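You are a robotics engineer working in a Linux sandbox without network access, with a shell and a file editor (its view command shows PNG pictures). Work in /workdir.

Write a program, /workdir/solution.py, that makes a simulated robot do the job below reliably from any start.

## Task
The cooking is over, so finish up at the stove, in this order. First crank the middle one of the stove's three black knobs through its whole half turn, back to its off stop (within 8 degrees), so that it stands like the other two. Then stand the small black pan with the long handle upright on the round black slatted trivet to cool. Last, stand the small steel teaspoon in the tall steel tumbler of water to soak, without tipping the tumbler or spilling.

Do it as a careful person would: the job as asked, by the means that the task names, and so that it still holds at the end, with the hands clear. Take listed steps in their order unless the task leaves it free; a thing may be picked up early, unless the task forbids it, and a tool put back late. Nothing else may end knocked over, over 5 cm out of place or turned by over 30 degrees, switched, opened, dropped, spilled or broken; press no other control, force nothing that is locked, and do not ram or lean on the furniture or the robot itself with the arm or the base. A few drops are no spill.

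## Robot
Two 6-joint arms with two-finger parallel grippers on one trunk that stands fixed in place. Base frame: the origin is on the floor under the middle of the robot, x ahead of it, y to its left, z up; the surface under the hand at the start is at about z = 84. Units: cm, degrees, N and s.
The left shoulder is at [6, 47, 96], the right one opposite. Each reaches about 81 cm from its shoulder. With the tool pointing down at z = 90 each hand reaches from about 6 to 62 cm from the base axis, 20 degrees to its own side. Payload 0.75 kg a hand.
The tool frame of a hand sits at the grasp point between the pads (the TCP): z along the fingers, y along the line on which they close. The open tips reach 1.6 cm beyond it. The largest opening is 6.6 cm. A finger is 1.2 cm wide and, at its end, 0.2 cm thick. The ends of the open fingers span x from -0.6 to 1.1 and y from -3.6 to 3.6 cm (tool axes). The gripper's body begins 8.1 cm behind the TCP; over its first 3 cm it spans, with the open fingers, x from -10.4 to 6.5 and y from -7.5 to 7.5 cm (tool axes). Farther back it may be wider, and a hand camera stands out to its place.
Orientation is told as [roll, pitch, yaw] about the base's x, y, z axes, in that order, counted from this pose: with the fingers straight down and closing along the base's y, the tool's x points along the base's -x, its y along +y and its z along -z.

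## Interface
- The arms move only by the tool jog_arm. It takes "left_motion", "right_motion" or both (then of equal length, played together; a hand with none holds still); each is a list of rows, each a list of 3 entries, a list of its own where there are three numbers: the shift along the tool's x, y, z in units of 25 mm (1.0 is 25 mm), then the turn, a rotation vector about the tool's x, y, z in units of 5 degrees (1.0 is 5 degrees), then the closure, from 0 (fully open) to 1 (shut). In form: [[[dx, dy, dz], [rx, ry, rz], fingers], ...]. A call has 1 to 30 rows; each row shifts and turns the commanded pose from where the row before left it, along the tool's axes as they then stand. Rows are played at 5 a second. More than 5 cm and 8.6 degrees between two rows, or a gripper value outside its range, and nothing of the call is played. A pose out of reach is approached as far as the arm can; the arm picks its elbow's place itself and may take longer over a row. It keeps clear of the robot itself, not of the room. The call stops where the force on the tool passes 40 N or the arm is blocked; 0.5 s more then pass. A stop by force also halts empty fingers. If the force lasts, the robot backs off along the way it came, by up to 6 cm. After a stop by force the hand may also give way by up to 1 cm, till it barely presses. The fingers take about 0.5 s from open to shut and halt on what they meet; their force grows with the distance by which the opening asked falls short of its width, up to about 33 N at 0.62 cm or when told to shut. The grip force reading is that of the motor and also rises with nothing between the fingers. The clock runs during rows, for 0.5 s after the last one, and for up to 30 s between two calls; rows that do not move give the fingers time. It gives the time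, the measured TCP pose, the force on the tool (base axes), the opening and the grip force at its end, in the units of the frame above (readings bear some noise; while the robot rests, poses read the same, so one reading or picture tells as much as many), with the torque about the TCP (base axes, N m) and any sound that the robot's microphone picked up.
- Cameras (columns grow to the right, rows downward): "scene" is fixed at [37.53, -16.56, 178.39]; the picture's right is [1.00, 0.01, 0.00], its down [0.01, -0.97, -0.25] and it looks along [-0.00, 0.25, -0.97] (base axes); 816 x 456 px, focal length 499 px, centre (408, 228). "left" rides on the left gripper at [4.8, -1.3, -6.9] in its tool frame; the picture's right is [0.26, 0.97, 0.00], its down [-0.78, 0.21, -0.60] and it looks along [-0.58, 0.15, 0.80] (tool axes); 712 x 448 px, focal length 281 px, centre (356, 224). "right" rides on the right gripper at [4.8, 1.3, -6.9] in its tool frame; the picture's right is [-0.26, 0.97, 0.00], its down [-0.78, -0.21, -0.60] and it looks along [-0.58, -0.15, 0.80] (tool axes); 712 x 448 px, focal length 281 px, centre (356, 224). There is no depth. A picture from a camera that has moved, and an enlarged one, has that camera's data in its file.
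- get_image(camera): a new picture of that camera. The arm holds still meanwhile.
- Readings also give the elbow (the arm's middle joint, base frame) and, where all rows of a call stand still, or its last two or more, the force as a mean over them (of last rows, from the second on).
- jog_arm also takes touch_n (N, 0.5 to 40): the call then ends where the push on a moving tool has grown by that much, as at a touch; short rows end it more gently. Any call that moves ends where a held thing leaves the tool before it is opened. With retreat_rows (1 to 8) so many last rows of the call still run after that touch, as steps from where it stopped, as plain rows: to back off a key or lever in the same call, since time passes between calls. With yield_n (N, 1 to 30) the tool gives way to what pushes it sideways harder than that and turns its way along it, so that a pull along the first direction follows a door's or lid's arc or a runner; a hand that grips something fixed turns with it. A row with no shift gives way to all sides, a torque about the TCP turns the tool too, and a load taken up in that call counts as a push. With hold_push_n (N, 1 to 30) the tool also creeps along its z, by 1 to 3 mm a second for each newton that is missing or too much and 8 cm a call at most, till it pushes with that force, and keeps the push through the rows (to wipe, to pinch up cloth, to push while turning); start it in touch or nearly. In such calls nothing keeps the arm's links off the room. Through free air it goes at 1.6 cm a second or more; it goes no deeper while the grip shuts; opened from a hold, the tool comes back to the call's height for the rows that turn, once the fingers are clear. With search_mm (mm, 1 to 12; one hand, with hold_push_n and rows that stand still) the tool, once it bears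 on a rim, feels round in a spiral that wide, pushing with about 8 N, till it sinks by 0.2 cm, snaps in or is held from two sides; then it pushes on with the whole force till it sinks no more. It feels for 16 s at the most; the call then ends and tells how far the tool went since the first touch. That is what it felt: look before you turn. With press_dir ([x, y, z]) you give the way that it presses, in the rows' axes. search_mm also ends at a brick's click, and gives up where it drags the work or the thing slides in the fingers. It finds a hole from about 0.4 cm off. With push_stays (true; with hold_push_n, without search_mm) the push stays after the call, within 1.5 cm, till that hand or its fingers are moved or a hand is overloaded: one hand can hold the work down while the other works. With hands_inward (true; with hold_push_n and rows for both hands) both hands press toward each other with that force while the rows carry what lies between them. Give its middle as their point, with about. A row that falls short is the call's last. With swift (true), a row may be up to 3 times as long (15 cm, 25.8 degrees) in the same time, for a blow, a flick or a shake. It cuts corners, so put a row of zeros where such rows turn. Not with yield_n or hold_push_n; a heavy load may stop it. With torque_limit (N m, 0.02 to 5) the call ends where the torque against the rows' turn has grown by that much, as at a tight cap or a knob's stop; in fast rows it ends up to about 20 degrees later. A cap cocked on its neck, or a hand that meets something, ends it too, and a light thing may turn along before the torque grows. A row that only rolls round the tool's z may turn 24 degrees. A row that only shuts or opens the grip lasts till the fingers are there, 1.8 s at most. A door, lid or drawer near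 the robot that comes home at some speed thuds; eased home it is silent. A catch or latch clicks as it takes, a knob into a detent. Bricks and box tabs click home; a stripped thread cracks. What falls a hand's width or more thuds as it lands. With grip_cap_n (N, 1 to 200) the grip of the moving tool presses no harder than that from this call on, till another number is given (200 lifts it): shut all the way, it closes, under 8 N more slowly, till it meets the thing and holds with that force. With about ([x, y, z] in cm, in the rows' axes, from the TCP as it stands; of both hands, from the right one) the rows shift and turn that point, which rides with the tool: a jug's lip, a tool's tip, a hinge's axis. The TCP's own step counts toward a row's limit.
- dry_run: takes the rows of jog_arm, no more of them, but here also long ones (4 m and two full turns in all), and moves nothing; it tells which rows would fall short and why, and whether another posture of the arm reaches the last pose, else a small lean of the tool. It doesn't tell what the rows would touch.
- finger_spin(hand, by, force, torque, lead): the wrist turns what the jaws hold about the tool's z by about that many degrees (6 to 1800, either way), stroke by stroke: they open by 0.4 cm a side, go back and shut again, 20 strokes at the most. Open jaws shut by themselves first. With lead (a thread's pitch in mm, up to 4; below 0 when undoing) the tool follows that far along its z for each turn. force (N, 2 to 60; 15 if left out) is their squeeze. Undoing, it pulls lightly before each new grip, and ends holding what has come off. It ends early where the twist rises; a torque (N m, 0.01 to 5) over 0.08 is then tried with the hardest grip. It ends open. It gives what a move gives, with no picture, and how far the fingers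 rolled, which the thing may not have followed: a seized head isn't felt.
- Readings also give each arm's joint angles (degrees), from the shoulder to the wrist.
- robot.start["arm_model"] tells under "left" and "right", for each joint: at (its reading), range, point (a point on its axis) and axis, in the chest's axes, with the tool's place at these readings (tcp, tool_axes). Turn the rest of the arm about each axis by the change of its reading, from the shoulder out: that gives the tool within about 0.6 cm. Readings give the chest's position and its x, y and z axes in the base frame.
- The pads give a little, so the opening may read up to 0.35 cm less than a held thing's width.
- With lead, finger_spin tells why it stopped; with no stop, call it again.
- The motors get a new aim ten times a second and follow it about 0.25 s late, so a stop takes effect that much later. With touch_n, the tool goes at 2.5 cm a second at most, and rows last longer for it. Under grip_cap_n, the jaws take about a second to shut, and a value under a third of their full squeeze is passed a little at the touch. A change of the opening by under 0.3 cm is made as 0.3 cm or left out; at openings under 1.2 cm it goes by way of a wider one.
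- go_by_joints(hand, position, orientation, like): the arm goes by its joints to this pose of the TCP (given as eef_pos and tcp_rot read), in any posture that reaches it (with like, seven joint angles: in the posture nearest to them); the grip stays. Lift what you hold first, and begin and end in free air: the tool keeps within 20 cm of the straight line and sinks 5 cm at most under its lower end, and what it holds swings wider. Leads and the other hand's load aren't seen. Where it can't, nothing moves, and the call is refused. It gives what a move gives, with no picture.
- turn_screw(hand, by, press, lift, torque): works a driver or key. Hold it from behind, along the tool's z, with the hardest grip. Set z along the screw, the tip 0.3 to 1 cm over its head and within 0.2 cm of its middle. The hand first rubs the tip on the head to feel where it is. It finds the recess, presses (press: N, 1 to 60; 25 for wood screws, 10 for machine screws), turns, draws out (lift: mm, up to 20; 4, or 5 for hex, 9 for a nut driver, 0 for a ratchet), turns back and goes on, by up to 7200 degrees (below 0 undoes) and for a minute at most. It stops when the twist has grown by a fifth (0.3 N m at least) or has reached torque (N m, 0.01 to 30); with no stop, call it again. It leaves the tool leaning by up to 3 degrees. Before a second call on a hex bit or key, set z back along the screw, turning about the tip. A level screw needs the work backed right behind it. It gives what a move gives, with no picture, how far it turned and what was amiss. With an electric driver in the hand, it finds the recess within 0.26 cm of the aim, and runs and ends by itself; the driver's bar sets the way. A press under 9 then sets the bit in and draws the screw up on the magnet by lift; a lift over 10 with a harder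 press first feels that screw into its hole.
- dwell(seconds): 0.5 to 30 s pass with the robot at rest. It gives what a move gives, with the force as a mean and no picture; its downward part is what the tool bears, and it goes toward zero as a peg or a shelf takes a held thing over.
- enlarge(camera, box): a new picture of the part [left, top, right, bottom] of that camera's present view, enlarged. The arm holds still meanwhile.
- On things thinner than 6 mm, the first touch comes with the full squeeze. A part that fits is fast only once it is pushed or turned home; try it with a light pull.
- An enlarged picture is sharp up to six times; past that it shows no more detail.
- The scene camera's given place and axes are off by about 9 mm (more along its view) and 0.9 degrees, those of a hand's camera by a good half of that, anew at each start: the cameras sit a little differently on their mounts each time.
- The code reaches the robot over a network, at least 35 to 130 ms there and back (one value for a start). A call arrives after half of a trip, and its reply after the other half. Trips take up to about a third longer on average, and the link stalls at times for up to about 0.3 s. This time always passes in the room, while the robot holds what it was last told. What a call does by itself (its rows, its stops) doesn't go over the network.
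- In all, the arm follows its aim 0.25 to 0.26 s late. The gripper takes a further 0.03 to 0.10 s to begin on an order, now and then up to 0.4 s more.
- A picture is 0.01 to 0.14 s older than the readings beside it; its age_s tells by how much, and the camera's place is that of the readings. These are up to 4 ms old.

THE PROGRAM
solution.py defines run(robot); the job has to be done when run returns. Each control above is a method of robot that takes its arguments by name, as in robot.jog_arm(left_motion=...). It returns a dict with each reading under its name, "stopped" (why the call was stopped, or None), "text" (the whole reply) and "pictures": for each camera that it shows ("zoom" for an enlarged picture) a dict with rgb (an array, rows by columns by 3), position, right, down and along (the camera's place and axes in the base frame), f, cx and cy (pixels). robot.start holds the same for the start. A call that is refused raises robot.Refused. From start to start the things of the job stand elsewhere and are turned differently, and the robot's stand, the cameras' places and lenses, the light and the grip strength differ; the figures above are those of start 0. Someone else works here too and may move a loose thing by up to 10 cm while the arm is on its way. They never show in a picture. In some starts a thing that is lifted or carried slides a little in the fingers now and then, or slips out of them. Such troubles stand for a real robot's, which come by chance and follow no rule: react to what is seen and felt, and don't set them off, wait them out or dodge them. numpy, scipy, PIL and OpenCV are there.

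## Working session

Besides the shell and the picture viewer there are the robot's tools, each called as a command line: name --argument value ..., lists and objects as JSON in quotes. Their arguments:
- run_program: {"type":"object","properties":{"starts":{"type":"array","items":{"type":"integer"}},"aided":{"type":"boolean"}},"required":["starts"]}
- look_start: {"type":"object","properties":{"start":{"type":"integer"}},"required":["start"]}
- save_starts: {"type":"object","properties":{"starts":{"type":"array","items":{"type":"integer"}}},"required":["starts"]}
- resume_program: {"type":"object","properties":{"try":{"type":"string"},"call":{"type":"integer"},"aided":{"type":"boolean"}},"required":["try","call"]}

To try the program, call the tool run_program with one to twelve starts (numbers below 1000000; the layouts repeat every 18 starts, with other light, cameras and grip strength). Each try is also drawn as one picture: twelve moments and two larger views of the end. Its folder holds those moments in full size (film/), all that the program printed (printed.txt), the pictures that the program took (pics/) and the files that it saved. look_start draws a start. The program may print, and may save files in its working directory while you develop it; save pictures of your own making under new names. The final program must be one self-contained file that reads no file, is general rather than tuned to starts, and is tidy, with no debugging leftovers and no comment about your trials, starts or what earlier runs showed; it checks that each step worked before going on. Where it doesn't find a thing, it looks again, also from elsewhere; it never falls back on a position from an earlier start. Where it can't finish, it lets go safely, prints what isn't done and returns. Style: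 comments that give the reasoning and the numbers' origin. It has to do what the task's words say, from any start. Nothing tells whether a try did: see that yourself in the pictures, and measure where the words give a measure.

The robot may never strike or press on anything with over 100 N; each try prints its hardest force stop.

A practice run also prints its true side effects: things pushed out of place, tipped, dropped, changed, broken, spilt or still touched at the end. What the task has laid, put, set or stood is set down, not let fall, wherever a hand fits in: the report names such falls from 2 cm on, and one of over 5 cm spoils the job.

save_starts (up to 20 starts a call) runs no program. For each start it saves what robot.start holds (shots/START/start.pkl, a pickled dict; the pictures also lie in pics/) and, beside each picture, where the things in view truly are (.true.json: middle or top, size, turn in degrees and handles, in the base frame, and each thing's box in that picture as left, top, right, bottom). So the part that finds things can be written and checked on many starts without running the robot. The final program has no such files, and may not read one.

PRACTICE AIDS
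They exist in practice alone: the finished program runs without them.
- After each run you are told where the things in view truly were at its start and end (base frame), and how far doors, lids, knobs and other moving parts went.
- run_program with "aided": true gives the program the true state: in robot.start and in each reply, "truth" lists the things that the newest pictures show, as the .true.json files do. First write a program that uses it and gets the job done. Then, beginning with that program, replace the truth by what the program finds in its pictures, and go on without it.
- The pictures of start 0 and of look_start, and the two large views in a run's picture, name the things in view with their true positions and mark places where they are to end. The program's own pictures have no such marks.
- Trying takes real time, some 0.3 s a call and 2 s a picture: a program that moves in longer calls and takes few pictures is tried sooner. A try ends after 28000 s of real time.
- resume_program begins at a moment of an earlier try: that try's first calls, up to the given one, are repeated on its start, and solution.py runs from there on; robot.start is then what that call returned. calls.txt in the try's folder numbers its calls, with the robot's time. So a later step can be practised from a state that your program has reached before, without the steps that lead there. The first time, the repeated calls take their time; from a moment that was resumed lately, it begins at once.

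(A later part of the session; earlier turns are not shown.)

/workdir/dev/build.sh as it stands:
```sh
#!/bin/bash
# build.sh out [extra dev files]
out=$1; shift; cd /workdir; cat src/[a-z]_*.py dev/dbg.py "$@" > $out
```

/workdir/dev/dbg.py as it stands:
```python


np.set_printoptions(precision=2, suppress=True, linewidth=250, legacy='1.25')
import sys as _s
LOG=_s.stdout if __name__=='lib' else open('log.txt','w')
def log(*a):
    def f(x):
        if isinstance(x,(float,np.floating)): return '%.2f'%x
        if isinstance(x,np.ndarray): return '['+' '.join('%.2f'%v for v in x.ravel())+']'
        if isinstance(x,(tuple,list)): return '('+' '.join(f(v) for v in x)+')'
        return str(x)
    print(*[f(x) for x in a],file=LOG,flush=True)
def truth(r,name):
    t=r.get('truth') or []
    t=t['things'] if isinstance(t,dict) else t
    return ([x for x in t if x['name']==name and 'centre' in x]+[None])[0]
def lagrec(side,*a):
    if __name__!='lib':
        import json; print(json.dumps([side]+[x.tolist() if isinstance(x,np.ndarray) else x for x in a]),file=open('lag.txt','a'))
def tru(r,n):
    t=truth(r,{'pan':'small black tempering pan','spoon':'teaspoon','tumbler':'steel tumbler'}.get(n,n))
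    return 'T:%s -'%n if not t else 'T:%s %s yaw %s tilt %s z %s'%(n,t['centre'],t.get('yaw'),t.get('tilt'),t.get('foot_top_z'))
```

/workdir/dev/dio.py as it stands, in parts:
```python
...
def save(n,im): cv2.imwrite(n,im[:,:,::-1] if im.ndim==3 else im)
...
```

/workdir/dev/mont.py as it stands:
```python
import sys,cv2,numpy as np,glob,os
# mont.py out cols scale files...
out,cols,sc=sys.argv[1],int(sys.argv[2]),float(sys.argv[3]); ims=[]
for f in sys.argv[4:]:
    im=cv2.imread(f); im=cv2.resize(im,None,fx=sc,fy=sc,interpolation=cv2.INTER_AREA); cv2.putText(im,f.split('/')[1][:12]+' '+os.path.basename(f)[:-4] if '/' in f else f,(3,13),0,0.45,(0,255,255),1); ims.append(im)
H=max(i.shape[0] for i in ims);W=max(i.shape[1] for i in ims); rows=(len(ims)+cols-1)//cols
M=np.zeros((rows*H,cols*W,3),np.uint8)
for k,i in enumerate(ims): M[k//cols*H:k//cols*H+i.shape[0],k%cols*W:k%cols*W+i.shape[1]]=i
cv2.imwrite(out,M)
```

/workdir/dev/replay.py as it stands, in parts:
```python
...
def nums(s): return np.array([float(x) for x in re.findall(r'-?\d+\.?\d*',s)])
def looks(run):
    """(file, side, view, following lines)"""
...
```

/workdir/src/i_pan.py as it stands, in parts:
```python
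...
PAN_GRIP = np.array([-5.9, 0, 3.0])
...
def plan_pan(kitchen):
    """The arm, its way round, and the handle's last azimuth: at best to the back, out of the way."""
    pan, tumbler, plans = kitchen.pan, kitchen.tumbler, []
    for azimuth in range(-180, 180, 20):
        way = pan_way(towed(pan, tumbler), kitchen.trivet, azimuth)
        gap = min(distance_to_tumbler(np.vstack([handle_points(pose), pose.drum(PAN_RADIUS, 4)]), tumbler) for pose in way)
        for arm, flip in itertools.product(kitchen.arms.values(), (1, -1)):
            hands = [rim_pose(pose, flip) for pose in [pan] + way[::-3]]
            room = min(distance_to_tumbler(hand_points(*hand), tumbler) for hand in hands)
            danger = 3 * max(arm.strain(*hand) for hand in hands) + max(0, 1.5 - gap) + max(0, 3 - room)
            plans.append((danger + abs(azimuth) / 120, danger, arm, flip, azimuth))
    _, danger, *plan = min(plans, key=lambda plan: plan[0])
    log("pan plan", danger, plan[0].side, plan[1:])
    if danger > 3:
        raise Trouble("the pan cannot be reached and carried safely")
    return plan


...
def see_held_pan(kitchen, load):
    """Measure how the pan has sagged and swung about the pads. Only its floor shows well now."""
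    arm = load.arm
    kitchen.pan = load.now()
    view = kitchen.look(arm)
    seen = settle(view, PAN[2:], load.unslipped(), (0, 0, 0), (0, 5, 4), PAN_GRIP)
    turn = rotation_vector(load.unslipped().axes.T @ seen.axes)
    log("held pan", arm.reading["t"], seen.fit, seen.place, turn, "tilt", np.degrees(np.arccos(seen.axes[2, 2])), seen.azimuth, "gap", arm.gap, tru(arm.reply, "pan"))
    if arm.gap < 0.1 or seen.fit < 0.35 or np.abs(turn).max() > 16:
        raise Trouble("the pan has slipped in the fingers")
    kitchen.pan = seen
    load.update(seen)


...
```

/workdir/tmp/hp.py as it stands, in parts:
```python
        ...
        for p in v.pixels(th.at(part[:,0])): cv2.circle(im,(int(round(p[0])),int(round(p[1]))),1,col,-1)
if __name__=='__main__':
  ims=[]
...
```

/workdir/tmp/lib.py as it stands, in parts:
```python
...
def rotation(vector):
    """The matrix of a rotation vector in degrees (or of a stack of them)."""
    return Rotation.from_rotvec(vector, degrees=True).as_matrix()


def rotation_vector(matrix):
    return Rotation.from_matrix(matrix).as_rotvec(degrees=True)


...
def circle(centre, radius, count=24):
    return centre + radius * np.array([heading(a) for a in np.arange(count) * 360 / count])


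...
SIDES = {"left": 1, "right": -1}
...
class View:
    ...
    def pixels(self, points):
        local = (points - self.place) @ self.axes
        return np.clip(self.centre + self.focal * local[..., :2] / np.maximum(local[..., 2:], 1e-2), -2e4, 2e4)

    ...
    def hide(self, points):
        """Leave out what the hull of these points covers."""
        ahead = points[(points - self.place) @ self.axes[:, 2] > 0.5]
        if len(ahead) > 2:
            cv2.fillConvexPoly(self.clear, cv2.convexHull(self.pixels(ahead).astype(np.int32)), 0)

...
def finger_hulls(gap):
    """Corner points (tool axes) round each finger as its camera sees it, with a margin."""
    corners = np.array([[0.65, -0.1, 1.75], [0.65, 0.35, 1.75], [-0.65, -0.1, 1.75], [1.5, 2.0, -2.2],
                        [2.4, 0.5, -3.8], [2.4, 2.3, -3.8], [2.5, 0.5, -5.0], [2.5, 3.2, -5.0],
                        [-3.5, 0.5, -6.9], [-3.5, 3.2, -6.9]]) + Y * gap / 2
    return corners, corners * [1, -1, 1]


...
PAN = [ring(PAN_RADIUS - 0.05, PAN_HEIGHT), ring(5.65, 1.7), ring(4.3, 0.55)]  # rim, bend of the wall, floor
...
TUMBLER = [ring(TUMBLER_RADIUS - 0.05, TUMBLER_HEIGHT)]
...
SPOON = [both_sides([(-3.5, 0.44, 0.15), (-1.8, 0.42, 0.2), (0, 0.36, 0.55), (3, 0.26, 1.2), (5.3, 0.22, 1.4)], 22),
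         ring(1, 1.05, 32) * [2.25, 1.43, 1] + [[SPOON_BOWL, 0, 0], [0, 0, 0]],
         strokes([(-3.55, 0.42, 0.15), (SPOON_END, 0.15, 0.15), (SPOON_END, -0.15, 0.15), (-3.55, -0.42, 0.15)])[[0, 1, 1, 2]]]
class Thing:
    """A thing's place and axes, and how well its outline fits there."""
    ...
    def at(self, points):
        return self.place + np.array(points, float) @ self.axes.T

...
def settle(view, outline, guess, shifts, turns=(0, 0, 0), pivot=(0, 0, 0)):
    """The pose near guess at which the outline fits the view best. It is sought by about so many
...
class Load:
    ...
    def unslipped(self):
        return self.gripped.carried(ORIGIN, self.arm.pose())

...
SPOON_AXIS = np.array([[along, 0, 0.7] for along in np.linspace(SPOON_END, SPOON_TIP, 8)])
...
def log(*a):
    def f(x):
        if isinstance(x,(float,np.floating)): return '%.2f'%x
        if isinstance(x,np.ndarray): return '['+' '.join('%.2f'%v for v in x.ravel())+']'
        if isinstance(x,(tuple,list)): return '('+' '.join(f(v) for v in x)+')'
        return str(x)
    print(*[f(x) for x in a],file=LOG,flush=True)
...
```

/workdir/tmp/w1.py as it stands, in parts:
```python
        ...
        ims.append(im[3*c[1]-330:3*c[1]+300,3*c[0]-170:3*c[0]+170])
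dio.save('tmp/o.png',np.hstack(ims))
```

```bash
cd /workdir; for s in 1 3; do echo == $s; grep -v " move \| look \|^find\|swing \|^handle\|^survey\|fingers \[" runs/023_start$s/log.txt | sed 's/T:tumbler.*//' | cut -c1-250; done
```

```text
== 1
pan plan 0 left (-1 0)
see pan 0.73 [0.10 0.04 0.00] False T:pan [42.0, 3.2, 87.3] yaw -90.0 tilt 0 z [84.0, 90.7]
see pan 0.69 [-0.11 -0.12 0.00] False T:pan [42.0, 3.2, 87.3] yaw -90.0 tilt 0 z [84.0, 90.7]
gripped 0.57 0.89 [-0.09 -0.35 0.00] -89.44 T:pan [41.9, 5.0, 87.3] yaw -90.0 tilt 0 z [84.0, 90.7] 
held pan 40.60 0.86 [42.89 9.56 85.18] [-0.00 1.04 1.35] tilt 0.88 -88.24 gap 0.57 T:pan [42.1, 5.0, 88.3] yaw -89.0 tilt 1 z [84.7, 92.0]
held pan 43.00 0.86 [42.74 9.65 87.28] [-0.00 1.06 1.38] tilt 0.15 -89.60 gap 0.57 T:pan [41.8, 5.1, 90.5] yaw -90.0 tilt 1 z [87.1, 94.0]
held pan 46.40 0.84 [41.56 17.35 86.93] [0.00 1.14 1.37] tilt 0.78 -78.37 gap 0.57 T:pan [41.0, 12.9, 90.7] yaw -80.0 tilt 1 z [87.2, 94.2]
held pan 50.00 0.82 [37.98 24.78 88.03] [0.00 1.16 1.46] tilt 0.68 -47.09 gap 0.57 T:pan [41.0, 21.8, 91.5] yaw -48.0 tilt 0 z [88.1, 94.9]
held pan 53.10 0.66 [36.82 31.92 87.10] [-0.00 1.19 1.50] tilt 1.24 0.82 gap 0.57 T:pan [41.9, 32.4, 90.9] yaw -1.0 tilt 1 z [87.4, 94.5]
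trivet at hover ([0.03 -0.05 0.00] 0.72)
set down [-0.06 -0.02 -0.20] T:pan [41.7, 32.3, 89.4] yaw -1.0 tilt 1 z [86.0, 92.8]
opened T:pan [41.8, 32.2, 89.1] yaw -1.0 tilt 0 z [85.8, 92.5] T:trivet [38.0, 33.0, 84.9] yaw -90.0 tilt 0 z [84.0, 85.8]
soak plan [55.95 1.95 84.00] -89.36 2 right 0
lay plan 0.91 0.09 left (3.30 40 0 45) [39.85 3.64 84.00] 20.00 1.60
see spoon 0.74 [-0.03 -0.07 -0.00] -89.58 -1.24 T:spoon [55.0, 0.0, 84.7] yaw -90.0 tilt 0 z [84.0, 85.4]
see spoon 0.85 [-0.03 0.09 -0.00] -89.30 0.00 T:spoon [55.0, 0.0, 84.7] yaw -90.0 tilt 0 z [84.0, 85.4]
swung [0.09 -0.07 0.16] T:spoon [51.3, -0.9, 84.7] yaw -71.0 tilt 18 z [83.6, 85.9]
see spoon 0.36 [0.25 0.39 0.08] -53.54 10.61 T:spoon [51.3, -0.9, 84.7] yaw -71.0 tilt 18 z [83.6, 85.9]
TROUBLE the spoon is no longer where it was seen
soak plan [51.27 0.87 84.00] -71.69 2 right 0
lay plan 0.51 0.02 left (0 30 0 0) [39.85 3.64 84.00] 20.00 1.60
see spoon 0.74 [0.21 -0.07 0.02] -70.67 16.05 T:spoon [51.3, -0.9, 84.7] yaw -71.0 tilt 18 z [83.6, 85.9]
see spoon 0.83 [0.04 0.06 0.02] -70.46 13.77 T:spoon [51.3, -0.9, 84.7] yaw -71.0 tilt 18 z [83.6, 85.9]
spoon gripped 0.15 [0.17 0.01 0.19] T:spoon [51.8, -0.7, 85.3] yaw -61.0 tilt 91 z [83.0, 87.5]
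lifted 0.15 T:spoon [51.7, -0.6, 86.4] yaw -61.0 tilt 91 z [84.2, 88.5]
carried 0.15 T:spoon [41.3, 5.0, 86.8] yaw 28.0 tilt 89 z [84.8, 88.8]
laid 0.15 T:spoon [41.8, 6.1, 85.2] yaw 29.0 tilt 91 z [83.0, 87.4]
left T:spoon [41.3, 6.9, 84.7] yaw 41.0 tilt 18 z [83.6, 85.9]
soak plan [39.64 3.46 84.00] 39.48 0.22 right 0
see spoon 0.68 [0.07 0.24 0.01] 40.85 15.28 T:spoon [41.3, 6.9, 84.7] yaw 41.0 tilt 18 z [83.6, 85.9]
see spoon 0.81 [-0.05 0.21 0.04] 40.81 18.43 T:spoon [41.3, 6.9, 84.7] yaw 41.0 tilt 18 z [83.6, 85.9]
spoon gripped 0.64 [0.12 0.11 0.21] T:spoon [41.3, 6.9, 84.7] yaw 42.0 tilt 18 z [83.6, 85.9]
DATA grip T:spoon [41.3, 6.9, 84.7] yaw 42.0 tilt 18 z [83.6, 85.9]
right STOP stopped in row 5 (right hand): the held thing left the tool; the commanded pose is now the measured one (-2.50 -2.90 -0.50)
DATA lifted 0.00 [41.85 4.97 88.21] T:spoon [40.3, 6.9, 84.7] yaw 42.0 tilt 13 z [83.7, 85.8]
see tumbler 0.00 0.84 [0.05 0.19 0.00] T:spoon [40.3, 6.9, 84.7] yaw 42.0 tilt 13 z [83.7, 85.8]
DATA station 1 0.00 [45.78 -13.11 106.60] [127.05 0.20 -127.29] [44.26 -13.11 107.52] [-164.45 -0.30 -73.03] [44.85 -13.18 84.00] T:spoon [40.3, 6.9, 84.7] yaw 42.0 tilt 13 z [83.7, 85.8] 
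DATA station 2 0.00 [45.41 -13.26 94.95] [-126.47 -0.51 127.30] [43.89 -13.26 95.88] [-164.21 0.63 -72.47] [44.85 -13.18 84.00] T:spoon [40.3, 6.9, 84.7] yaw 42.0 tilt 13 z [83.7, 85.8] 
DATA end T:spoon [40.3, 6.9, 84.7] yaw 42.0 tilt 13 z [83.7, 85.8] 
== 3
pan plan 0 left (1 0)
see pan 0.68 [0.07 -0.10 0.00] False T:pan [42.0, -1.7, 87.3] yaw -90.0 tilt 0 z [84.0, 90.7]
see pan 0.67 [0.02 0.02 0.00] False T:pan [42.0, -1.7, 87.3] yaw -90.0 tilt 0 z [84.0, 90.7]
gripped 0.55 0.58 [-0.15 -0.93 0.00] -91.01 T:pan [42.0, -0.2, 87.3] yaw -89.0 tilt 0 z [84.0, 90.7] 
held pan 39.50 0.53 [41.73 5.91 85.75] [-0.00 -7.94 6.11] tilt 7.70 -84.74 gap 0.55 T:pan [41.9, -0.3, 88.0] yaw -90.0 tilt 2 z [84.2, 91.7]
held pan 42.30 0.50 [40.79 6.25 87.47] [-0.00 -7.37 4.44] tilt 0.63 -93.11 gap 0.55 T:pan [40.4, -0.2, 89.0] yaw -97.0 tilt 9 z [83.7, 94.4]
held pan 45.70 0.54 [39.41 14.10 87.34] [-0.00 -7.84 6.30] tilt 0.32 -80.73 gap 0.55 T:pan [39.8, 7.6, 88.9] yaw -86.0 tilt 9 z [83.6, 94.2]
held pan 49.00 0.73 [36.57 22.15 86.61] [-0.00 0.55 0.79] tilt 8.36 -57.15 gap 0.47 T:pan [40.3, 16.3, 89.3] yaw -57.0 tilt 6 z [84.7, 94.0]
held pan 52.50 0.69 [35.53 29.86 87.53] [-0.00 0.61 0.74] tilt 0.38 0.57 gap 0.47 T:pan [40.7, 29.2, 90.8] yaw 1.0 tilt 2 z [87.0, 94.6]
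trivet at hover ([0.21 -0.05 0.00] 0.51)
set down [0.12 -0.15 0.37] T:pan [40.8, 29.2, 89.7] yaw 2.0 tilt 3 z [85.7, 93.8]
opened T:pan [41.0, 29.3, 89.1] yaw 2.0 tilt 0 z [85.8, 92.5] T:trivet [38.0, 28.0, 84.9] yaw -90.0 tilt 0 z [84.0, 85.8]
soak plan [54.21 -0.76 84.00] -90.57 2 right 0
lay plan 1.08 0.16 left (0 40 0 45) [38.11 4.25 84.00] 20.00 1.60
see spoon 0.84 [0.00 -0.03 -0.00] -91.06 -0.57 T:spoon [55.0, -5.0, 84.7] yaw -90.0 tilt 0 z [84.0, 85.4]
see spoon 0.35 [0.64 0.86 -0.00] -94.65 -19.51 T:spoon [46.1, -1.1, 84.7] yaw -86.0 tilt 18 z [83.6, 85.9]
TROUBLE the spoon is no longer where it was seen
soak plan [45.07 3.38 84.00] -87.83 2 right 0
lay plan 0.22 0.03 left (5 40 0 0) [38.11 4.25 84.00] 20.00 1.60
see spoon 0.52 [0.10 0.01 0.01] -86.50 13.31 T:spoon [46.1, -1.1, 84.7] yaw -86.0 tilt 18 z [83.6, 85.9]
see spoon 0.75 [0.14 0.02 0.02] -86.31 15.63 T:spoon [46.1, -1.1, 84.7] yaw -86.0 tilt 18 z [83.6, 85.9]
spoon gripped 0.43 [0.20 -0.02 0.41] T:spoon [46.5, -1.7, 84.7] yaw -85.0 tilt 6 z [83.9, 85.6]
lifted 0.43 T:spoon [46.3, -1.6, 85.9] yaw -85.0 tilt 5 z [85.1, 86.8]
carried 0.43 T:spoon [41.6, 4.1, 85.0] yaw 21.0 tilt 7 z [83.9, 86.1]
laid 0.39 T:spoon [41.9, 3.9, 84.7] yaw 21.0 tilt 15 z [83.6, 85.8]
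left T:spoon [42.0, 3.8, 84.7] yaw 21.0 tilt 18 z [83.6, 85.9]
soak plan [38.00 4.06 84.00] 18.68 0.00 right 0
see spoon 0.71 [0.24 0.28 0.00] 20.68 12.97 T:spoon [42.0, 3.8, 84.7] yaw 21.0 tilt 18 z [83.6, 85.9]
see spoon 0.76 [-0.08 0.03 0.01] 20.01 9.82 T:spoon [42.0, 3.8, 84.7] yaw 21.0 tilt 18 z [83.6, 85.9]
spoon gripped 0.62 [0.10 0.21 0.17] T:spoon [41.9, 4.0, 84.7] yaw 23.0 tilt 19 z [83.5, 85.9]
DATA grip T:spoon [41.9, 4.0, 84.7] yaw 23.0 tilt 19 z [83.5, 85.9]
DATA lifted 0.62 [39.38 4.55 89.89] T:spoon [40.0, 3.2, 89.7] yaw 23.0 tilt 19 z [88.6, 90.9]
see tumbler 0.16 0.77 [0.28 0.35 0.00] T:spoon [35.9, -17.7, 104.5] yaw -79.0 tilt 100 z [97.5, 111.6]
DATA station 1 0.16 [43.50 -16.27 106.42] [-127.25 -0.80 126.77] [41.97 -16.28 107.33] [-163.74 0.27 -73.28] [43.00 -15.78 84.00] T:spoon [44.4, -17.6, 103.4] yaw -71.0 tilt 99 z [96.3, 110.5] 
DATA station 2 0.16 [43.87 -15.75 95.03] [126.25 1.13 -127.59] [42.36 -15.78 95.97] [-164.37 -1.14 -72.14] [43.00 -15.78 84.00] T:spoon [44.6, -17.1, 91.9] yaw -72.0 tilt 100 z [84.8, 98.9] 
DATA end T:spoon [44.0, -15.2, 90.8] yaw -71.0 tilt 116 z [84.2, 97.4] 
```

```bash
cd /workdir && for s in 0 10; do echo == $s; grep -v " move \| look \|^find\|swing \|^handle\|^survey\|fingers \[\| pan \|^pan\|^trivet\|^opened" runs/023_start$s/log.txt | sed 's/T:tumbler.*//' | cut -c1-250; done
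```

```text
== 0
gripped 0.41 0.78 [-0.18 -0.51 0.00] -90.79 T:pan [42.0, 0.4, 87.7] yaw -89.0 tilt 2 z [83.9, 91.5] 
set down [-0.08 -0.03 -0.24] T:pan [41.5, 27.5, 89.5] yaw 1.0 tilt 2 z [85.8, 93.3]
soak plan [54.71 -3.58 84.00] -89.37 2 right 0
lay plan 0.97 0.09 left (0 40 0 45) [38.86 0.91 84.00] 20.00 1.60
see spoon 0.82 [-0.03 -0.05 0.00] -89.07 -0.87 T:spoon [55.0, -5.0, 84.7] yaw -90.0 tilt 0 z [84.0, 85.4]
see spoon 0.83 [-0.00 -0.09 -0.00] -89.85 -3.18 T:spoon [55.0, -5.0, 84.7] yaw -90.0 tilt 0 z [84.0, 85.4]
swung [-0.02 -0.14 0.26] T:spoon [50.8, -6.7, 84.7] yaw -51.0 tilt 5 z [83.9, 85.5]
see spoon 0.68 [-0.53 0.21 0.01] -51.03 3.44 T:spoon [50.8, -6.7, 84.7] yaw -51.0 tilt 5 z [83.9, 85.5]
see spoon 0.76 [0.15 -0.28 -0.00] -50.13 3.24 T:spoon [50.8, -6.7, 84.7] yaw -51.0 tilt 5 z [83.9, 85.5]
spoon gripped 0.67 [0.18 -0.12 0.05] T:spoon [50.7, -6.7, 84.7] yaw -51.0 tilt 5 z [83.9, 85.5]
lifted 0.67 T:spoon [50.6, -6.6, 86.2] yaw -50.0 tilt 5 z [85.3, 87.1]
left STOP stopped in row 13 (left hand): the held thing left the tool; the commanded pose is now the measured one (1.40 -2.80 1.60)
carried 0.00 T:spoon [45.7, -2.6, 84.7] yaw -33.0 tilt 0 z [84.0, 85.4]
laid 0.00 T:spoon [45.6, -2.6, 84.7] yaw -33.0 tilt 0 z [84.0, 85.4]
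left T:spoon [45.6, -2.6, 84.7] yaw -33.0 tilt 0 z [84.0, 85.4]
soak plan [42.76 -2.69 84.00] -32.16 0.89 right 0
lay plan 0.12 0.00 left (3.30 30 0 0) [38.86 0.91 84.00] 20.00 1.60
see spoon 0.74 [0.04 -0.02 -0.00] -32.76 -3.05 T:spoon [45.6, -2.6, 84.7] yaw -33.0 tilt 0 z [84.0, 85.4]
see spoon 0.69 [0.04 -0.10 0.00] -32.72 -3.66 T:spoon [45.6, -2.6, 84.7] yaw -33.0 tilt 0 z [84.0, 85.4]
spoon gripped 0.48 [0.09 -0.14 -0.05] T:spoon [45.6, -2.7, 84.7] yaw -32.0 tilt 7 z [83.8, 85.6]
lifted 0.48 T:spoon [45.5, -2.5, 86.5] yaw -32.0 tilt 7 z [85.6, 87.4]
carried 0.48 T:spoon [41.8, 3.5, 86.3] yaw 20.0 tilt 6 z [85.4, 87.2]
laid 0.48 T:spoon [41.9, 3.9, 84.8] yaw 20.0 tilt 6 z [83.9, 85.6]
left T:spoon [41.9, 4.0, 84.7] yaw 20.0 tilt 0 z [84.0, 85.4]
soak plan [38.78 0.91 84.00] 20.77 0.00 right 0
see spoon 0.67 [-0.11 0.06 -0.00] 20.25 -0.71 T:spoon [41.9, 4.0, 84.7] yaw 20.0 tilt 0 z [84.0, 85.4]
see spoon 0.73 [0.38 0.05 0.00] 20.01 -5.02 T:spoon [41.9, 4.0, 84.7] yaw 20.0 tilt 0 z [84.0, 85.4]
spoon gripped 0.67 [0.18 -0.04 0.04] T:spoon [42.0, 4.0, 84.8] yaw 21.0 tilt 1 z [84.1, 85.6]
DATA grip T:spoon [42.0, 4.0, 84.8] yaw 21.0 tilt 1 z [84.1, 85.6]
DATA lifted 0.67 [40.31 1.46 90.00] T:spoon [40.1, 3.3, 90.1] yaw 21.0 tilt 1 z [89.3, 90.8]
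see tumbler 0.67 0.89 [0.00 -0.19 0.00] T:spoon [35.6, -16.7, 105.0] yaw 13.0 tilt 94 z [98.0, 112.0]
DATA station 1 0.67 [44.36 -18.44 106.25] [126.44 0.59 -127.73] [42.85 -18.45 107.18] [-164.58 -0.61 -72.28] [43.84 -18.69 84.00] T:spoon [44.0, -16.8, 103.9] yaw 12.0 tilt 93 z [96.9, 110.9] 
DATA station 2 0.67 [44.67 -18.45 95.20] [127.54 0.61 -126.87] [43.14 -18.47 96.12] [-163.94 -0.37 -73.51] [43.84 -18.69 84.00] T:spoon [44.3, -16.7, 92.7] yaw 7.0 tilt 94 z [85.7, 99.7] 
DATA end T:spoon [46.2, -17.2, 91.2] yaw 159.0 tilt 78 z [84.1, 98.2] 
== 10
gripped 0.41 0.58 [-0.13 -0.50 0.00] -90.38 T:pan [41.8, 0.2, 87.8] yaw -91.0 tilt 3 z [83.9, 91.7] 
set down [0.01 -0.07 0.04] T:pan [41.6, 27.4, 89.8] yaw -4.0 tilt 4 z [85.6, 94.0]
soak plan [53.02 -3.01 84.00] -89.38 2 right 0
lay plan 1.03 0.13 left (0 40 0 45) [37.15 1.77 84.00] 20.00 1.60
see spoon 0.81 [-0.03 0.05 0.00] -89.89 1.79 T:spoon [55.0, -5.0, 84.7] yaw -90.0 tilt 0 z [84.0, 85.4]
see spoon 0.76 [0.03 -0.12 -0.00] -90.40 -1.14 T:spoon [55.0, -5.0, 84.7] yaw -90.0 tilt 0 z [84.0, 85.4]
swung [-0.01 -0.08 0.16] T:spoon [51.0, -6.8, 84.7] yaw -49.0 tilt 18 z [83.6, 85.9]
see spoon 0.67 [-0.26 0.12 0.07] -49.89 14.83 T:spoon [51.0, -6.8, 84.7] yaw -49.0 tilt 18 z [83.6, 85.9]
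see spoon 0.81 [0.25 -0.07 0.04] -49.88 18.49 T:spoon [51.0, -6.8, 84.7] yaw -49.0 tilt 18 z [83.6, 85.9]
spoon gripped 0.65 [0.14 -0.10 0.28] T:spoon [51.0, -6.7, 84.7] yaw -49.0 tilt 18 z [83.5, 85.9]
lifted 0.64 T:spoon [50.9, -6.6, 85.6] yaw -49.0 tilt 18 z [84.3, 86.9]
carried 0.64 T:spoon [41.8, 3.4, 86.1] yaw 21.0 tilt 17 z [84.9, 87.3]
laid 0.64 T:spoon [41.8, 3.9, 84.9] yaw 22.0 tilt 18 z [83.7, 86.1]
left T:spoon [41.7, 4.0, 84.7] yaw 22.0 tilt 5 z [83.9, 85.5]
soak plan [36.84 1.67 84.00] 21.40 0.00 right 0
see spoon 0.67 [-0.00 -0.00 0.00] 21.67 4.37 T:spoon [41.7, 4.0, 84.7] yaw 22.0 tilt 5 z [83.9, 85.5]
see spoon 0.68 [0.04 0.07 0.00] 21.50 5.06 T:spoon [41.7, 4.0, 84.7] yaw 22.0 tilt 5 z [83.9, 85.5]
spoon gripped 0.70 [-0.06 0.07 -0.02] T:spoon [41.7, 4.1, 84.8] yaw 21.0 tilt 6 z [83.9, 85.6]
DATA grip T:spoon [41.7, 4.1, 84.8] yaw 21.0 tilt 6 z [83.9, 85.6]
DATA lifted 0.70 [37.87 2.31 90.03] T:spoon [39.6, 3.5, 89.7] yaw 21.0 tilt 6 z [88.3, 91.0]
see tumbler 0.67 0.62 [-0.02 0.05 0.00] T:spoon [35.3, -16.8, 104.4] yaw 6.0 tilt 95 z [97.4, 111.4]
DATA station 1 0.67 [42.67 -18.18 106.00] [127.51 0.66 -126.68] [41.14 -18.19 106.91] [-163.93 -0.62 -73.62] [42.11 -17.98 84.00] T:spoon [44.4, -17.3, 103.3] yaw 3.0 tilt 95 z [96.3, 110.3] 
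DATA station 2 0.67 [42.88 -18.39 94.97] [-127.52 0.64 126.69] [41.35 -18.38 95.89] [163.93 -0.58 73.63] [42.11 -17.98 84.00] T:spoon [44.6, -17.4, 92.2] yaw 0.0 tilt 95 z [85.2, 99.2] 
DATA end T:spoon [44.5, -17.4, 91.4] yaw -1.0 tilt 95 z [84.3, 98.4] 
```

```bash
cd /workdir
for s in 0 10; do grep "pan plan\|held pan\|^gripped" runs/023_start$s/log.txt | sed 's/T:tumbler.*//' | cut -c1-200; done
cat > tmp/p3.py <<'EOF'
import sys; sys.path[:0]=['dev','tmp']
from replay import *
ims=[]
for r,ks in (('023_start3',(2,3,5)),('023_start1',(2,3,7))):
    L=looks('runs/'+r)
    for k in ks:
        f,h,v,ls,A=L[k]; im=(255*(v.rgb/255)**.6).astype(np.uint8)
        cv2.putText(im,f[-24:],(5,20),0,.6,(0,255,0),2); ims.append(cv2.resize(im,None,fx=.75,fy=.75,interpolation=cv2.INTER_AREA))
dio.save('tmp/o.png',np.vstack([np.hstack(ims[:3]),np.hstack(ims[3:])]))
EOF
python tmp/p3.py
```

```text
pan plan 0 left (1 0)
gripped 0.41 0.78 [-0.18 -0.51 0.00] -90.79 T:pan [42.0, 0.4, 87.7] yaw -89.0 tilt 2 z [83.9, 91.5] 
held pan 39.10 0.77 [41.53 3.88 85.07] [-0.00 -0.22 0.18] tilt 0.17 -90.78 gap 0.41 T:pan [41.9, 0.4, 88.8] yaw -89.0 tilt 2 z [85.0, 92.5]
held pan 41.40 0.77 [41.67 3.88 87.11] [0.00 -0.23 0.22] tilt 0.37 -90.75 gap 0.41 T:pan [42.1, 0.3, 90.8] yaw -89.0 tilt 2 z [87.0, 94.5]
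held pan 44.70 0.75 [39.75 11.34 87.56] [0.00 -0.47 0.10] tilt 0.51 -79.95 gap 0.41 T:pan [41.2, 8.1, 91.3] yaw -78.0 tilt 2 z [87.5, 95.1]
held pan 47.90 0.78 [37.84 19.00 87.54] [0.00 -0.32 0.25] tilt 0.11 -46.71 gap 0.41 T:pan [42.0, 17.3, 91.5] yaw -45.0 tilt 2 z [87.7, 95.4]
held pan 50.80 0.77 [35.91 25.05 87.53] [0.00 -0.24 0.32] tilt 1.64 -0.47 gap 0.41 T:pan [41.5, 27.7, 91.6] yaw 1.0 tilt 2 z [87.6, 95.5]
pan plan 0 left (1 0)
gripped 0.41 0.58 [-0.13 -0.50 0.00] -90.38 T:pan [41.8, 0.2, 87.8] yaw -91.0 tilt 3 z [83.9, 91.7] 
held pan 40.00 0.74 [39.94 4.44 85.21] [0.00 -1.64 0.35] tilt 1.60 -90.31 gap 0.41 T:pan [41.6, 0.2, 88.9] yaw -91.0 tilt 3 z [85.0, 92.8]
held pan 42.30 0.74 [39.94 4.54 87.15] [0.00 -1.64 0.35] tilt 0.07 -90.53 gap 0.41 T:pan [41.6, 0.1, 90.7] yaw -91.0 tilt 1 z [87.1, 94.3]
held pan 45.90 0.76 [38.13 12.34 87.44] [0.00 -0.96 0.21] tilt 0.50 -79.48 gap 0.38 T:pan [40.6, 8.0, 90.8] yaw -82.0 tilt 3 z [86.9, 94.7]
held pan 49.20 0.78 [36.26 19.80 87.60] [0.00 -0.78 0.06] tilt 0.28 -47.26 gap 0.38 T:pan [41.6, 16.8, 91.3] yaw -50.0 tilt 3 z [87.1, 95.5]
held pan 52.20 0.72 [34.43 26.59 87.61] [-0.00 -1.00 0.23] tilt 0.48 0.38 gap 0.38 T:pan [41.6, 27.5, 91.3] yaw -3.0 tilt 3 z [87.3, 95.2]
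```

View /workdir/tmp/o.png

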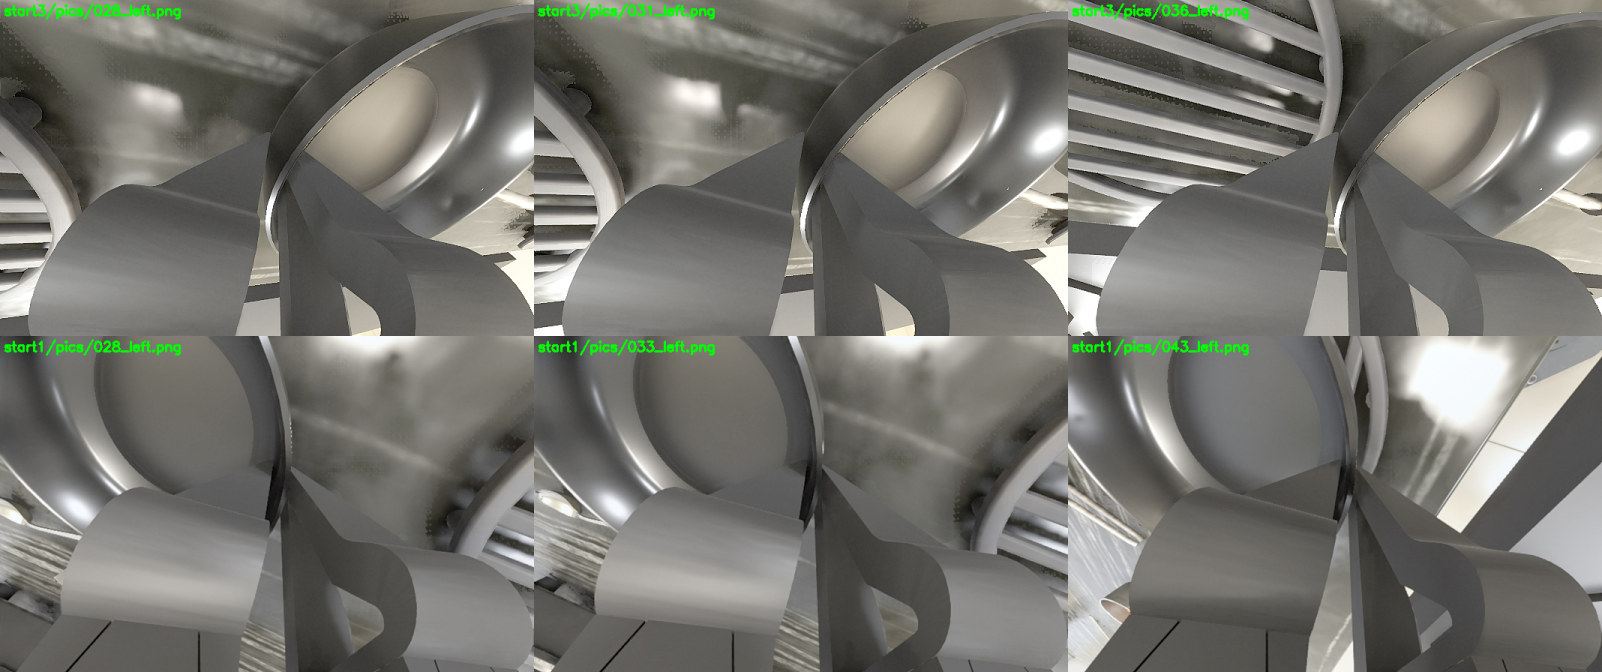

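```bash
cd /workdir && python - <<'EOF'
s=open('src/i_pan.py').read()
s=s.replace("""            plans.append((danger + abs(azimuth) / 120, danger, arm, flip, azimuth))""",
"""            outside = flip == SIDES[arm.side]  # the camera then has the pan's wall before its floor
            plans.append((danger + outside + abs(azimuth) / 120, danger, arm, flip, azimuth))""")
s=s.replace("""    seen = settle(view, PAN[2:], load.unslipped(), (0, 0, 0), (0, 5, 4), PAN_GRIP)
""","""    near, far = (settle(view, PAN[2:], load.unslipped(), (0, 0, 0), turns, PAN_GRIP) for turns in ((0, 1.5, 1.5), (0, 5, 4)))
    seen = far if far.fit > near.fit + 0.1 else near
""")
open('src/i_pan.py','w').write(s)
EOF
F=""; for s in 3 0 10; do F="$F $(ls runs/023_start$s/pics/*_left.png | tail -3 | head -2) $(ls runs/023_start$s/pics/*_right.png | tail -1)"; done; python dev/mont.py tmp/m.png 3 0.75 $F
```

```text
(no output)
```

View /workdir/tmp/m.png

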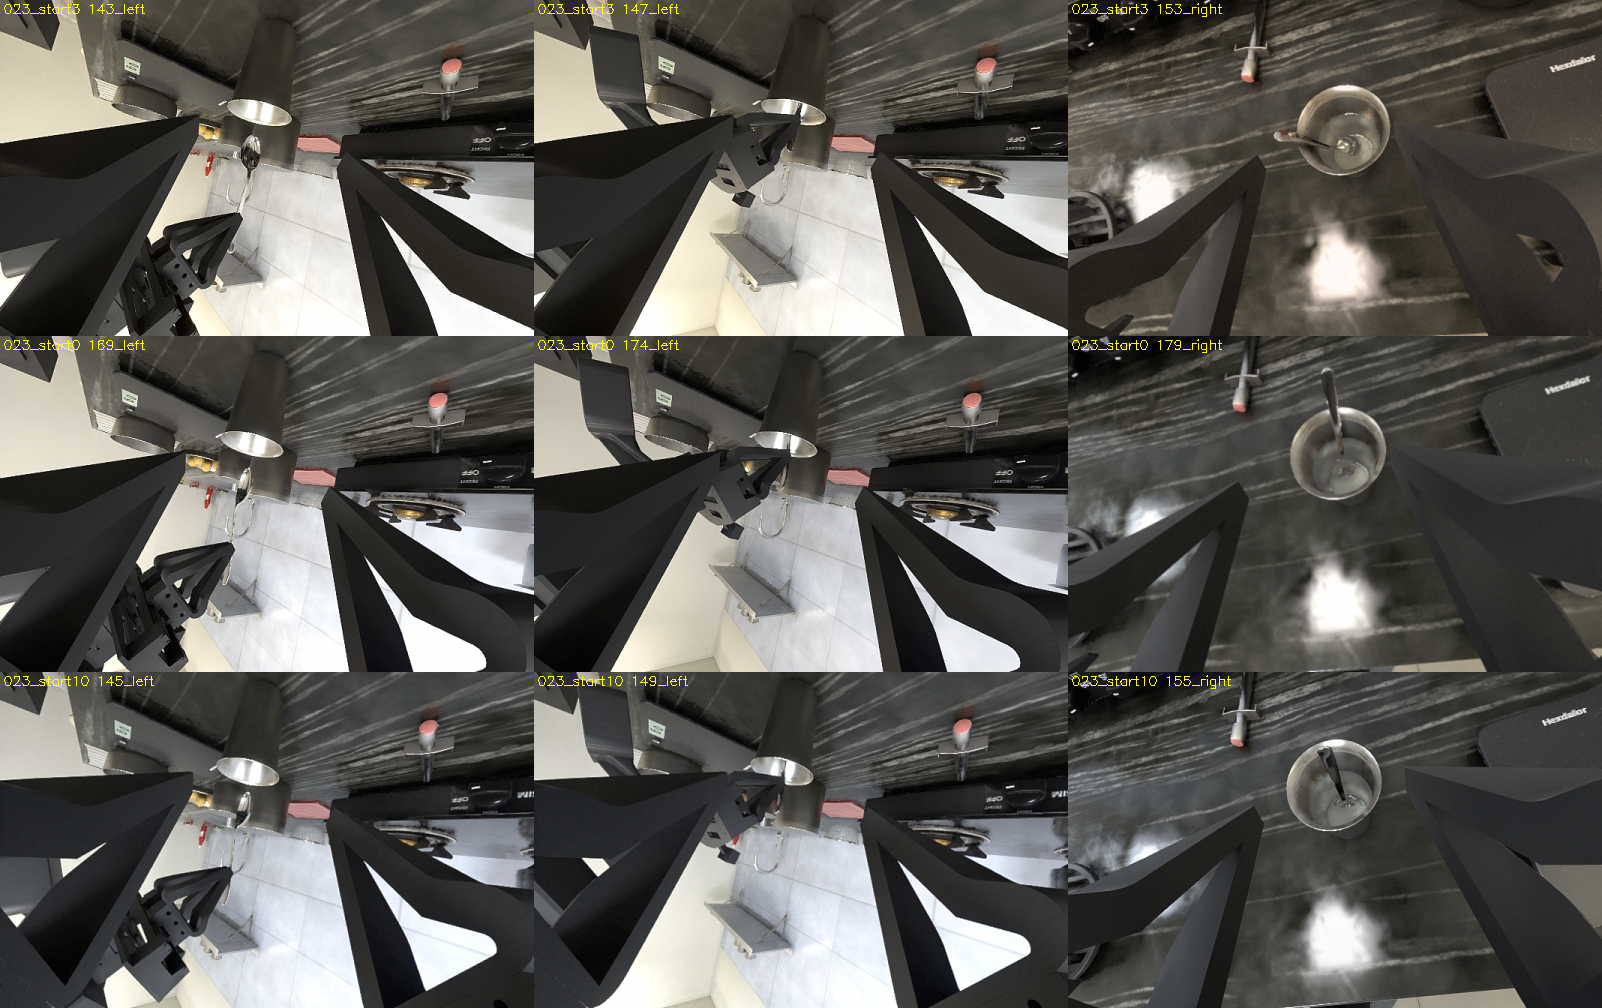

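```bash
cd /workdir && dev/build.sh tmp/lib.py && cat > tmp/w2.py <<'EOF'
import sys,time; sys.path[:0]=['dev','tmp']
from replay import *
ims=[]
def data(r):
    L=[l for l in looks('runs/'+r) if l[1]=='left'][-4:]
    l=[l for l in open('runs/'+r+'/log.txt') if l.startswith('DATA station 1')][0]; n=nums(l)
    return L[0][2],L[1][2],Thing(n[2:5],rotation(n[5:8])),(n[8:11],rotation(n[11:14])),Thing(n[14:17]),n[1],l[l.index('T:'):l.index('T:tum')]
if __name__=='__main__':
  for r in ('023_start3','023_start0','023_start10','023_start1'):
    e,v,g,hand,T,gap,tr=data(r); print(r,tr)
    t=settle(v,TUMBLER,T,(.5,.5,0)); print('   tumbler %.2f'%t.fit,t.place-T.place)
    d=v.grey-e.grey; v.grey=d
    for hull in finger_hulls(gap): v.hide(hand[0]+hull@hand[1].T)
    v.clear=cv2.erode(v.clear,np.ones((5,5))); best=None
    for roll in ((0,) if gap>.3 or gap==0 else (90,-90)):
      for piv in (0,25,-25,50,-50):
        t0=time.time()
        g2=Thing(g.place,g.axes@rotation(piv*Y)@rotation(roll*X))
        s=settle(v,SPOON,g2,(.8,.4,.4),(8,8,2) if roll==0 else (5,8,8))
        print('  ',roll,piv,'%.2f'%s.fit,s.at(SPOON_AXIS[-1])-g.at(SPOON_AXIS[-1]),s.place-g.place,rotation_vector(g.axes.T@s.axes),'%.2fs'%(time.time()-t0))
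        if best is None or s.fit>best.fit: best=s
    im=(np.dstack([(128+90*d).clip(0,255)]*3)*(0.6+0.4*v.clear[...,None])).astype(np.uint8)
    c=v.pixels(g.at(3*X)).astype(int); im=cv2.resize(im,None,fx=3,fy=3,interpolation=cv2.INTER_CUBIC)
    for part in SPOON:
        for p in v.pixels(best.at(part[:,0])): cv2.circle(im,(int(round(3*p[0]+1)),int(round(3*p[1]+1))),1,(255,0,0),-1)
    ims.append(im[3*c[1]-300:3*c[1]+300,3*c[0]-190:3*c[0]+190])
  dio.save('tmp/o.png',np.hstack(ims))
EOF
python tmp/w2.py
```

```text
023_start3 T:spoon [44.4, -17.6, 103.4] yaw -71.0 tilt 99 z [96.3, 110.5] 
   tumbler 0.88 [-0.28  0.12  0.  ]
   90 0 0.54 [ 0.66 -1.42  0.56] [-0.61  0.03  0.48] [88.78 11.99  7.02] 0.07s
   90 25 0.54 [ 0.67 -1.42  0.56] [-0.61  0.04  0.48] [88.81 12.08  7.04] 0.07s
   90 -25 0.52 [ 0.46 -1.12  0.59] [-0.53 -0.12  0.57] [91.53  8.8   6.18] 0.07s
   90 50 0.19 [ 2.92 -4.84  2.01] [-1.25 -0.61  0.48] [113.27  40.68  -1.17] 0.08s
   90 -50 0.11 [-2.7   0.04  2.7 ] [ 1.84 -1.08  1.22] [ 94.23 -25.72  24.49] 0.08s
   -90 0 0.38 [ 1.82 -2.81 -0.12] [ 0.8  -1.33 -0.2 ] [-103.27   -3.45    4.  ] 0.08s
   -90 25 0.37 [ 1.42 -2.01  0.06] [ 0.1  -0.07 -0.1 ] [-100.1    -4.13    7.59] 0.07s
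   -90 -25 0.33 [ 0.93 -1.13  0.24] [0.17 0.35 0.17] [-92.75  -3.49   3.48] 0.07s
   -90 50 0.33 [ 6.68 -7.01  4.05] [ 0.52 -0.73 -0.13] [-45.78  20.1   51.75] 0.08s
   -90 -50 0.12 [-4.91  1.09  4.85] [ 1.69 -0.45  1.66] [-75.7  -27.15 -43.31] 0.08s
023_start0 T:spoon [44.0, -16.8, 103.9] yaw 12.0 tilt 93 z [96.9, 110.9] 
   tumbler 0.89 [-0.21  0.55  0.  ]
   0 0 0.45 [ 1.08 -0.83  0.65] [ 0.39 -0.33  0.67] [-0.43  3.84  2.78] 0.08s
   0 25 0.45 [ 1.02 -0.72  0.63] [ 0.35 -0.28  0.65] [-0.61  3.71  2.46] 0.08s
   0 -25 0.45 [ 0.96 -0.59  0.62] [ 0.36 -0.29  0.65] [-1.19  3.3   1.65] 0.08s
   0 50 0.39 [ 3.63 -2.94  0.51] [ 0.26 -1.21  0.06] [-27.11  16.37  12.48] 0.08s
   0 -50 0.30 [-1.3   1.09  1.17] [ 1.14 -0.3   0.57] [-27.91 -11.73 -13.31] 0.07s
023_start10 T:spoon [44.4, -17.3, 103.3] yaw 3.0 tilt 95 z [96.3, 110.3] 
   tumbler 0.91 [-0.4  0.6  0. ]
   0 0 0.43 [ 1.72 -1.39 -0.1 ] [ 1.35 -1.85 -0.09] [ 2.8   2.02 -2.4 ] 0.07s
   0 25 0.42 [ 1.76 -1.48 -0.11] [ 1.34 -1.79 -0.1 ] [ 2.73  2.33 -1.63] 0.08s
   0 -25 0.42 [ 1.32 -0.8   0.21] [ 0.56 -0.31  0.22] [2.34 4.3  2.89] 0.08s
   0 50 0.20 [11.34  0.06  4.34] [ 0.93 -0.72 -2.99] [-5.15 77.24 -1.61] 0.07s
   0 -50 0.13 [-8.56 -1.28  8.48] [ 0.89 -0.92 -0.08] [ -1.67 -77.19   0.6 ] 0.07s
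023_start1 T:spoon [40.3, 6.9, 84.7] yaw 42.0 tilt 13 z [83.7, 85.8] 
   tumbler 0.83 [-0.03  0.17  0.  ]
   0 0 0.06 [-1.46  0.7  -0.23] [-0.75  0.03 -0.33] [13.27 -4.41 -2.36] 0.07s
   0 25 0.07 [ 3.06 -0.43 -1.63] [ 1.28 -0.46 -1.66] [35.13  9.63 -0.78] 0.07s
   0 -25 0.05 [-6.39 -0.39  0.97] [-0.79 -0.54 -1.2 ] [  8.33 -34.19   2.11] 0.07s
   0 50 0.04 [ 5.7  -1.13  0.81] [ 1.    0.16 -0.06] [-30.64  24.3   12.49] 0.07s
   0 -50 0.08 [-6.67 -0.5   2.45] [-0.    0.15 -0.71] [-17.5  -42.5   -4.24] 0.07s
```

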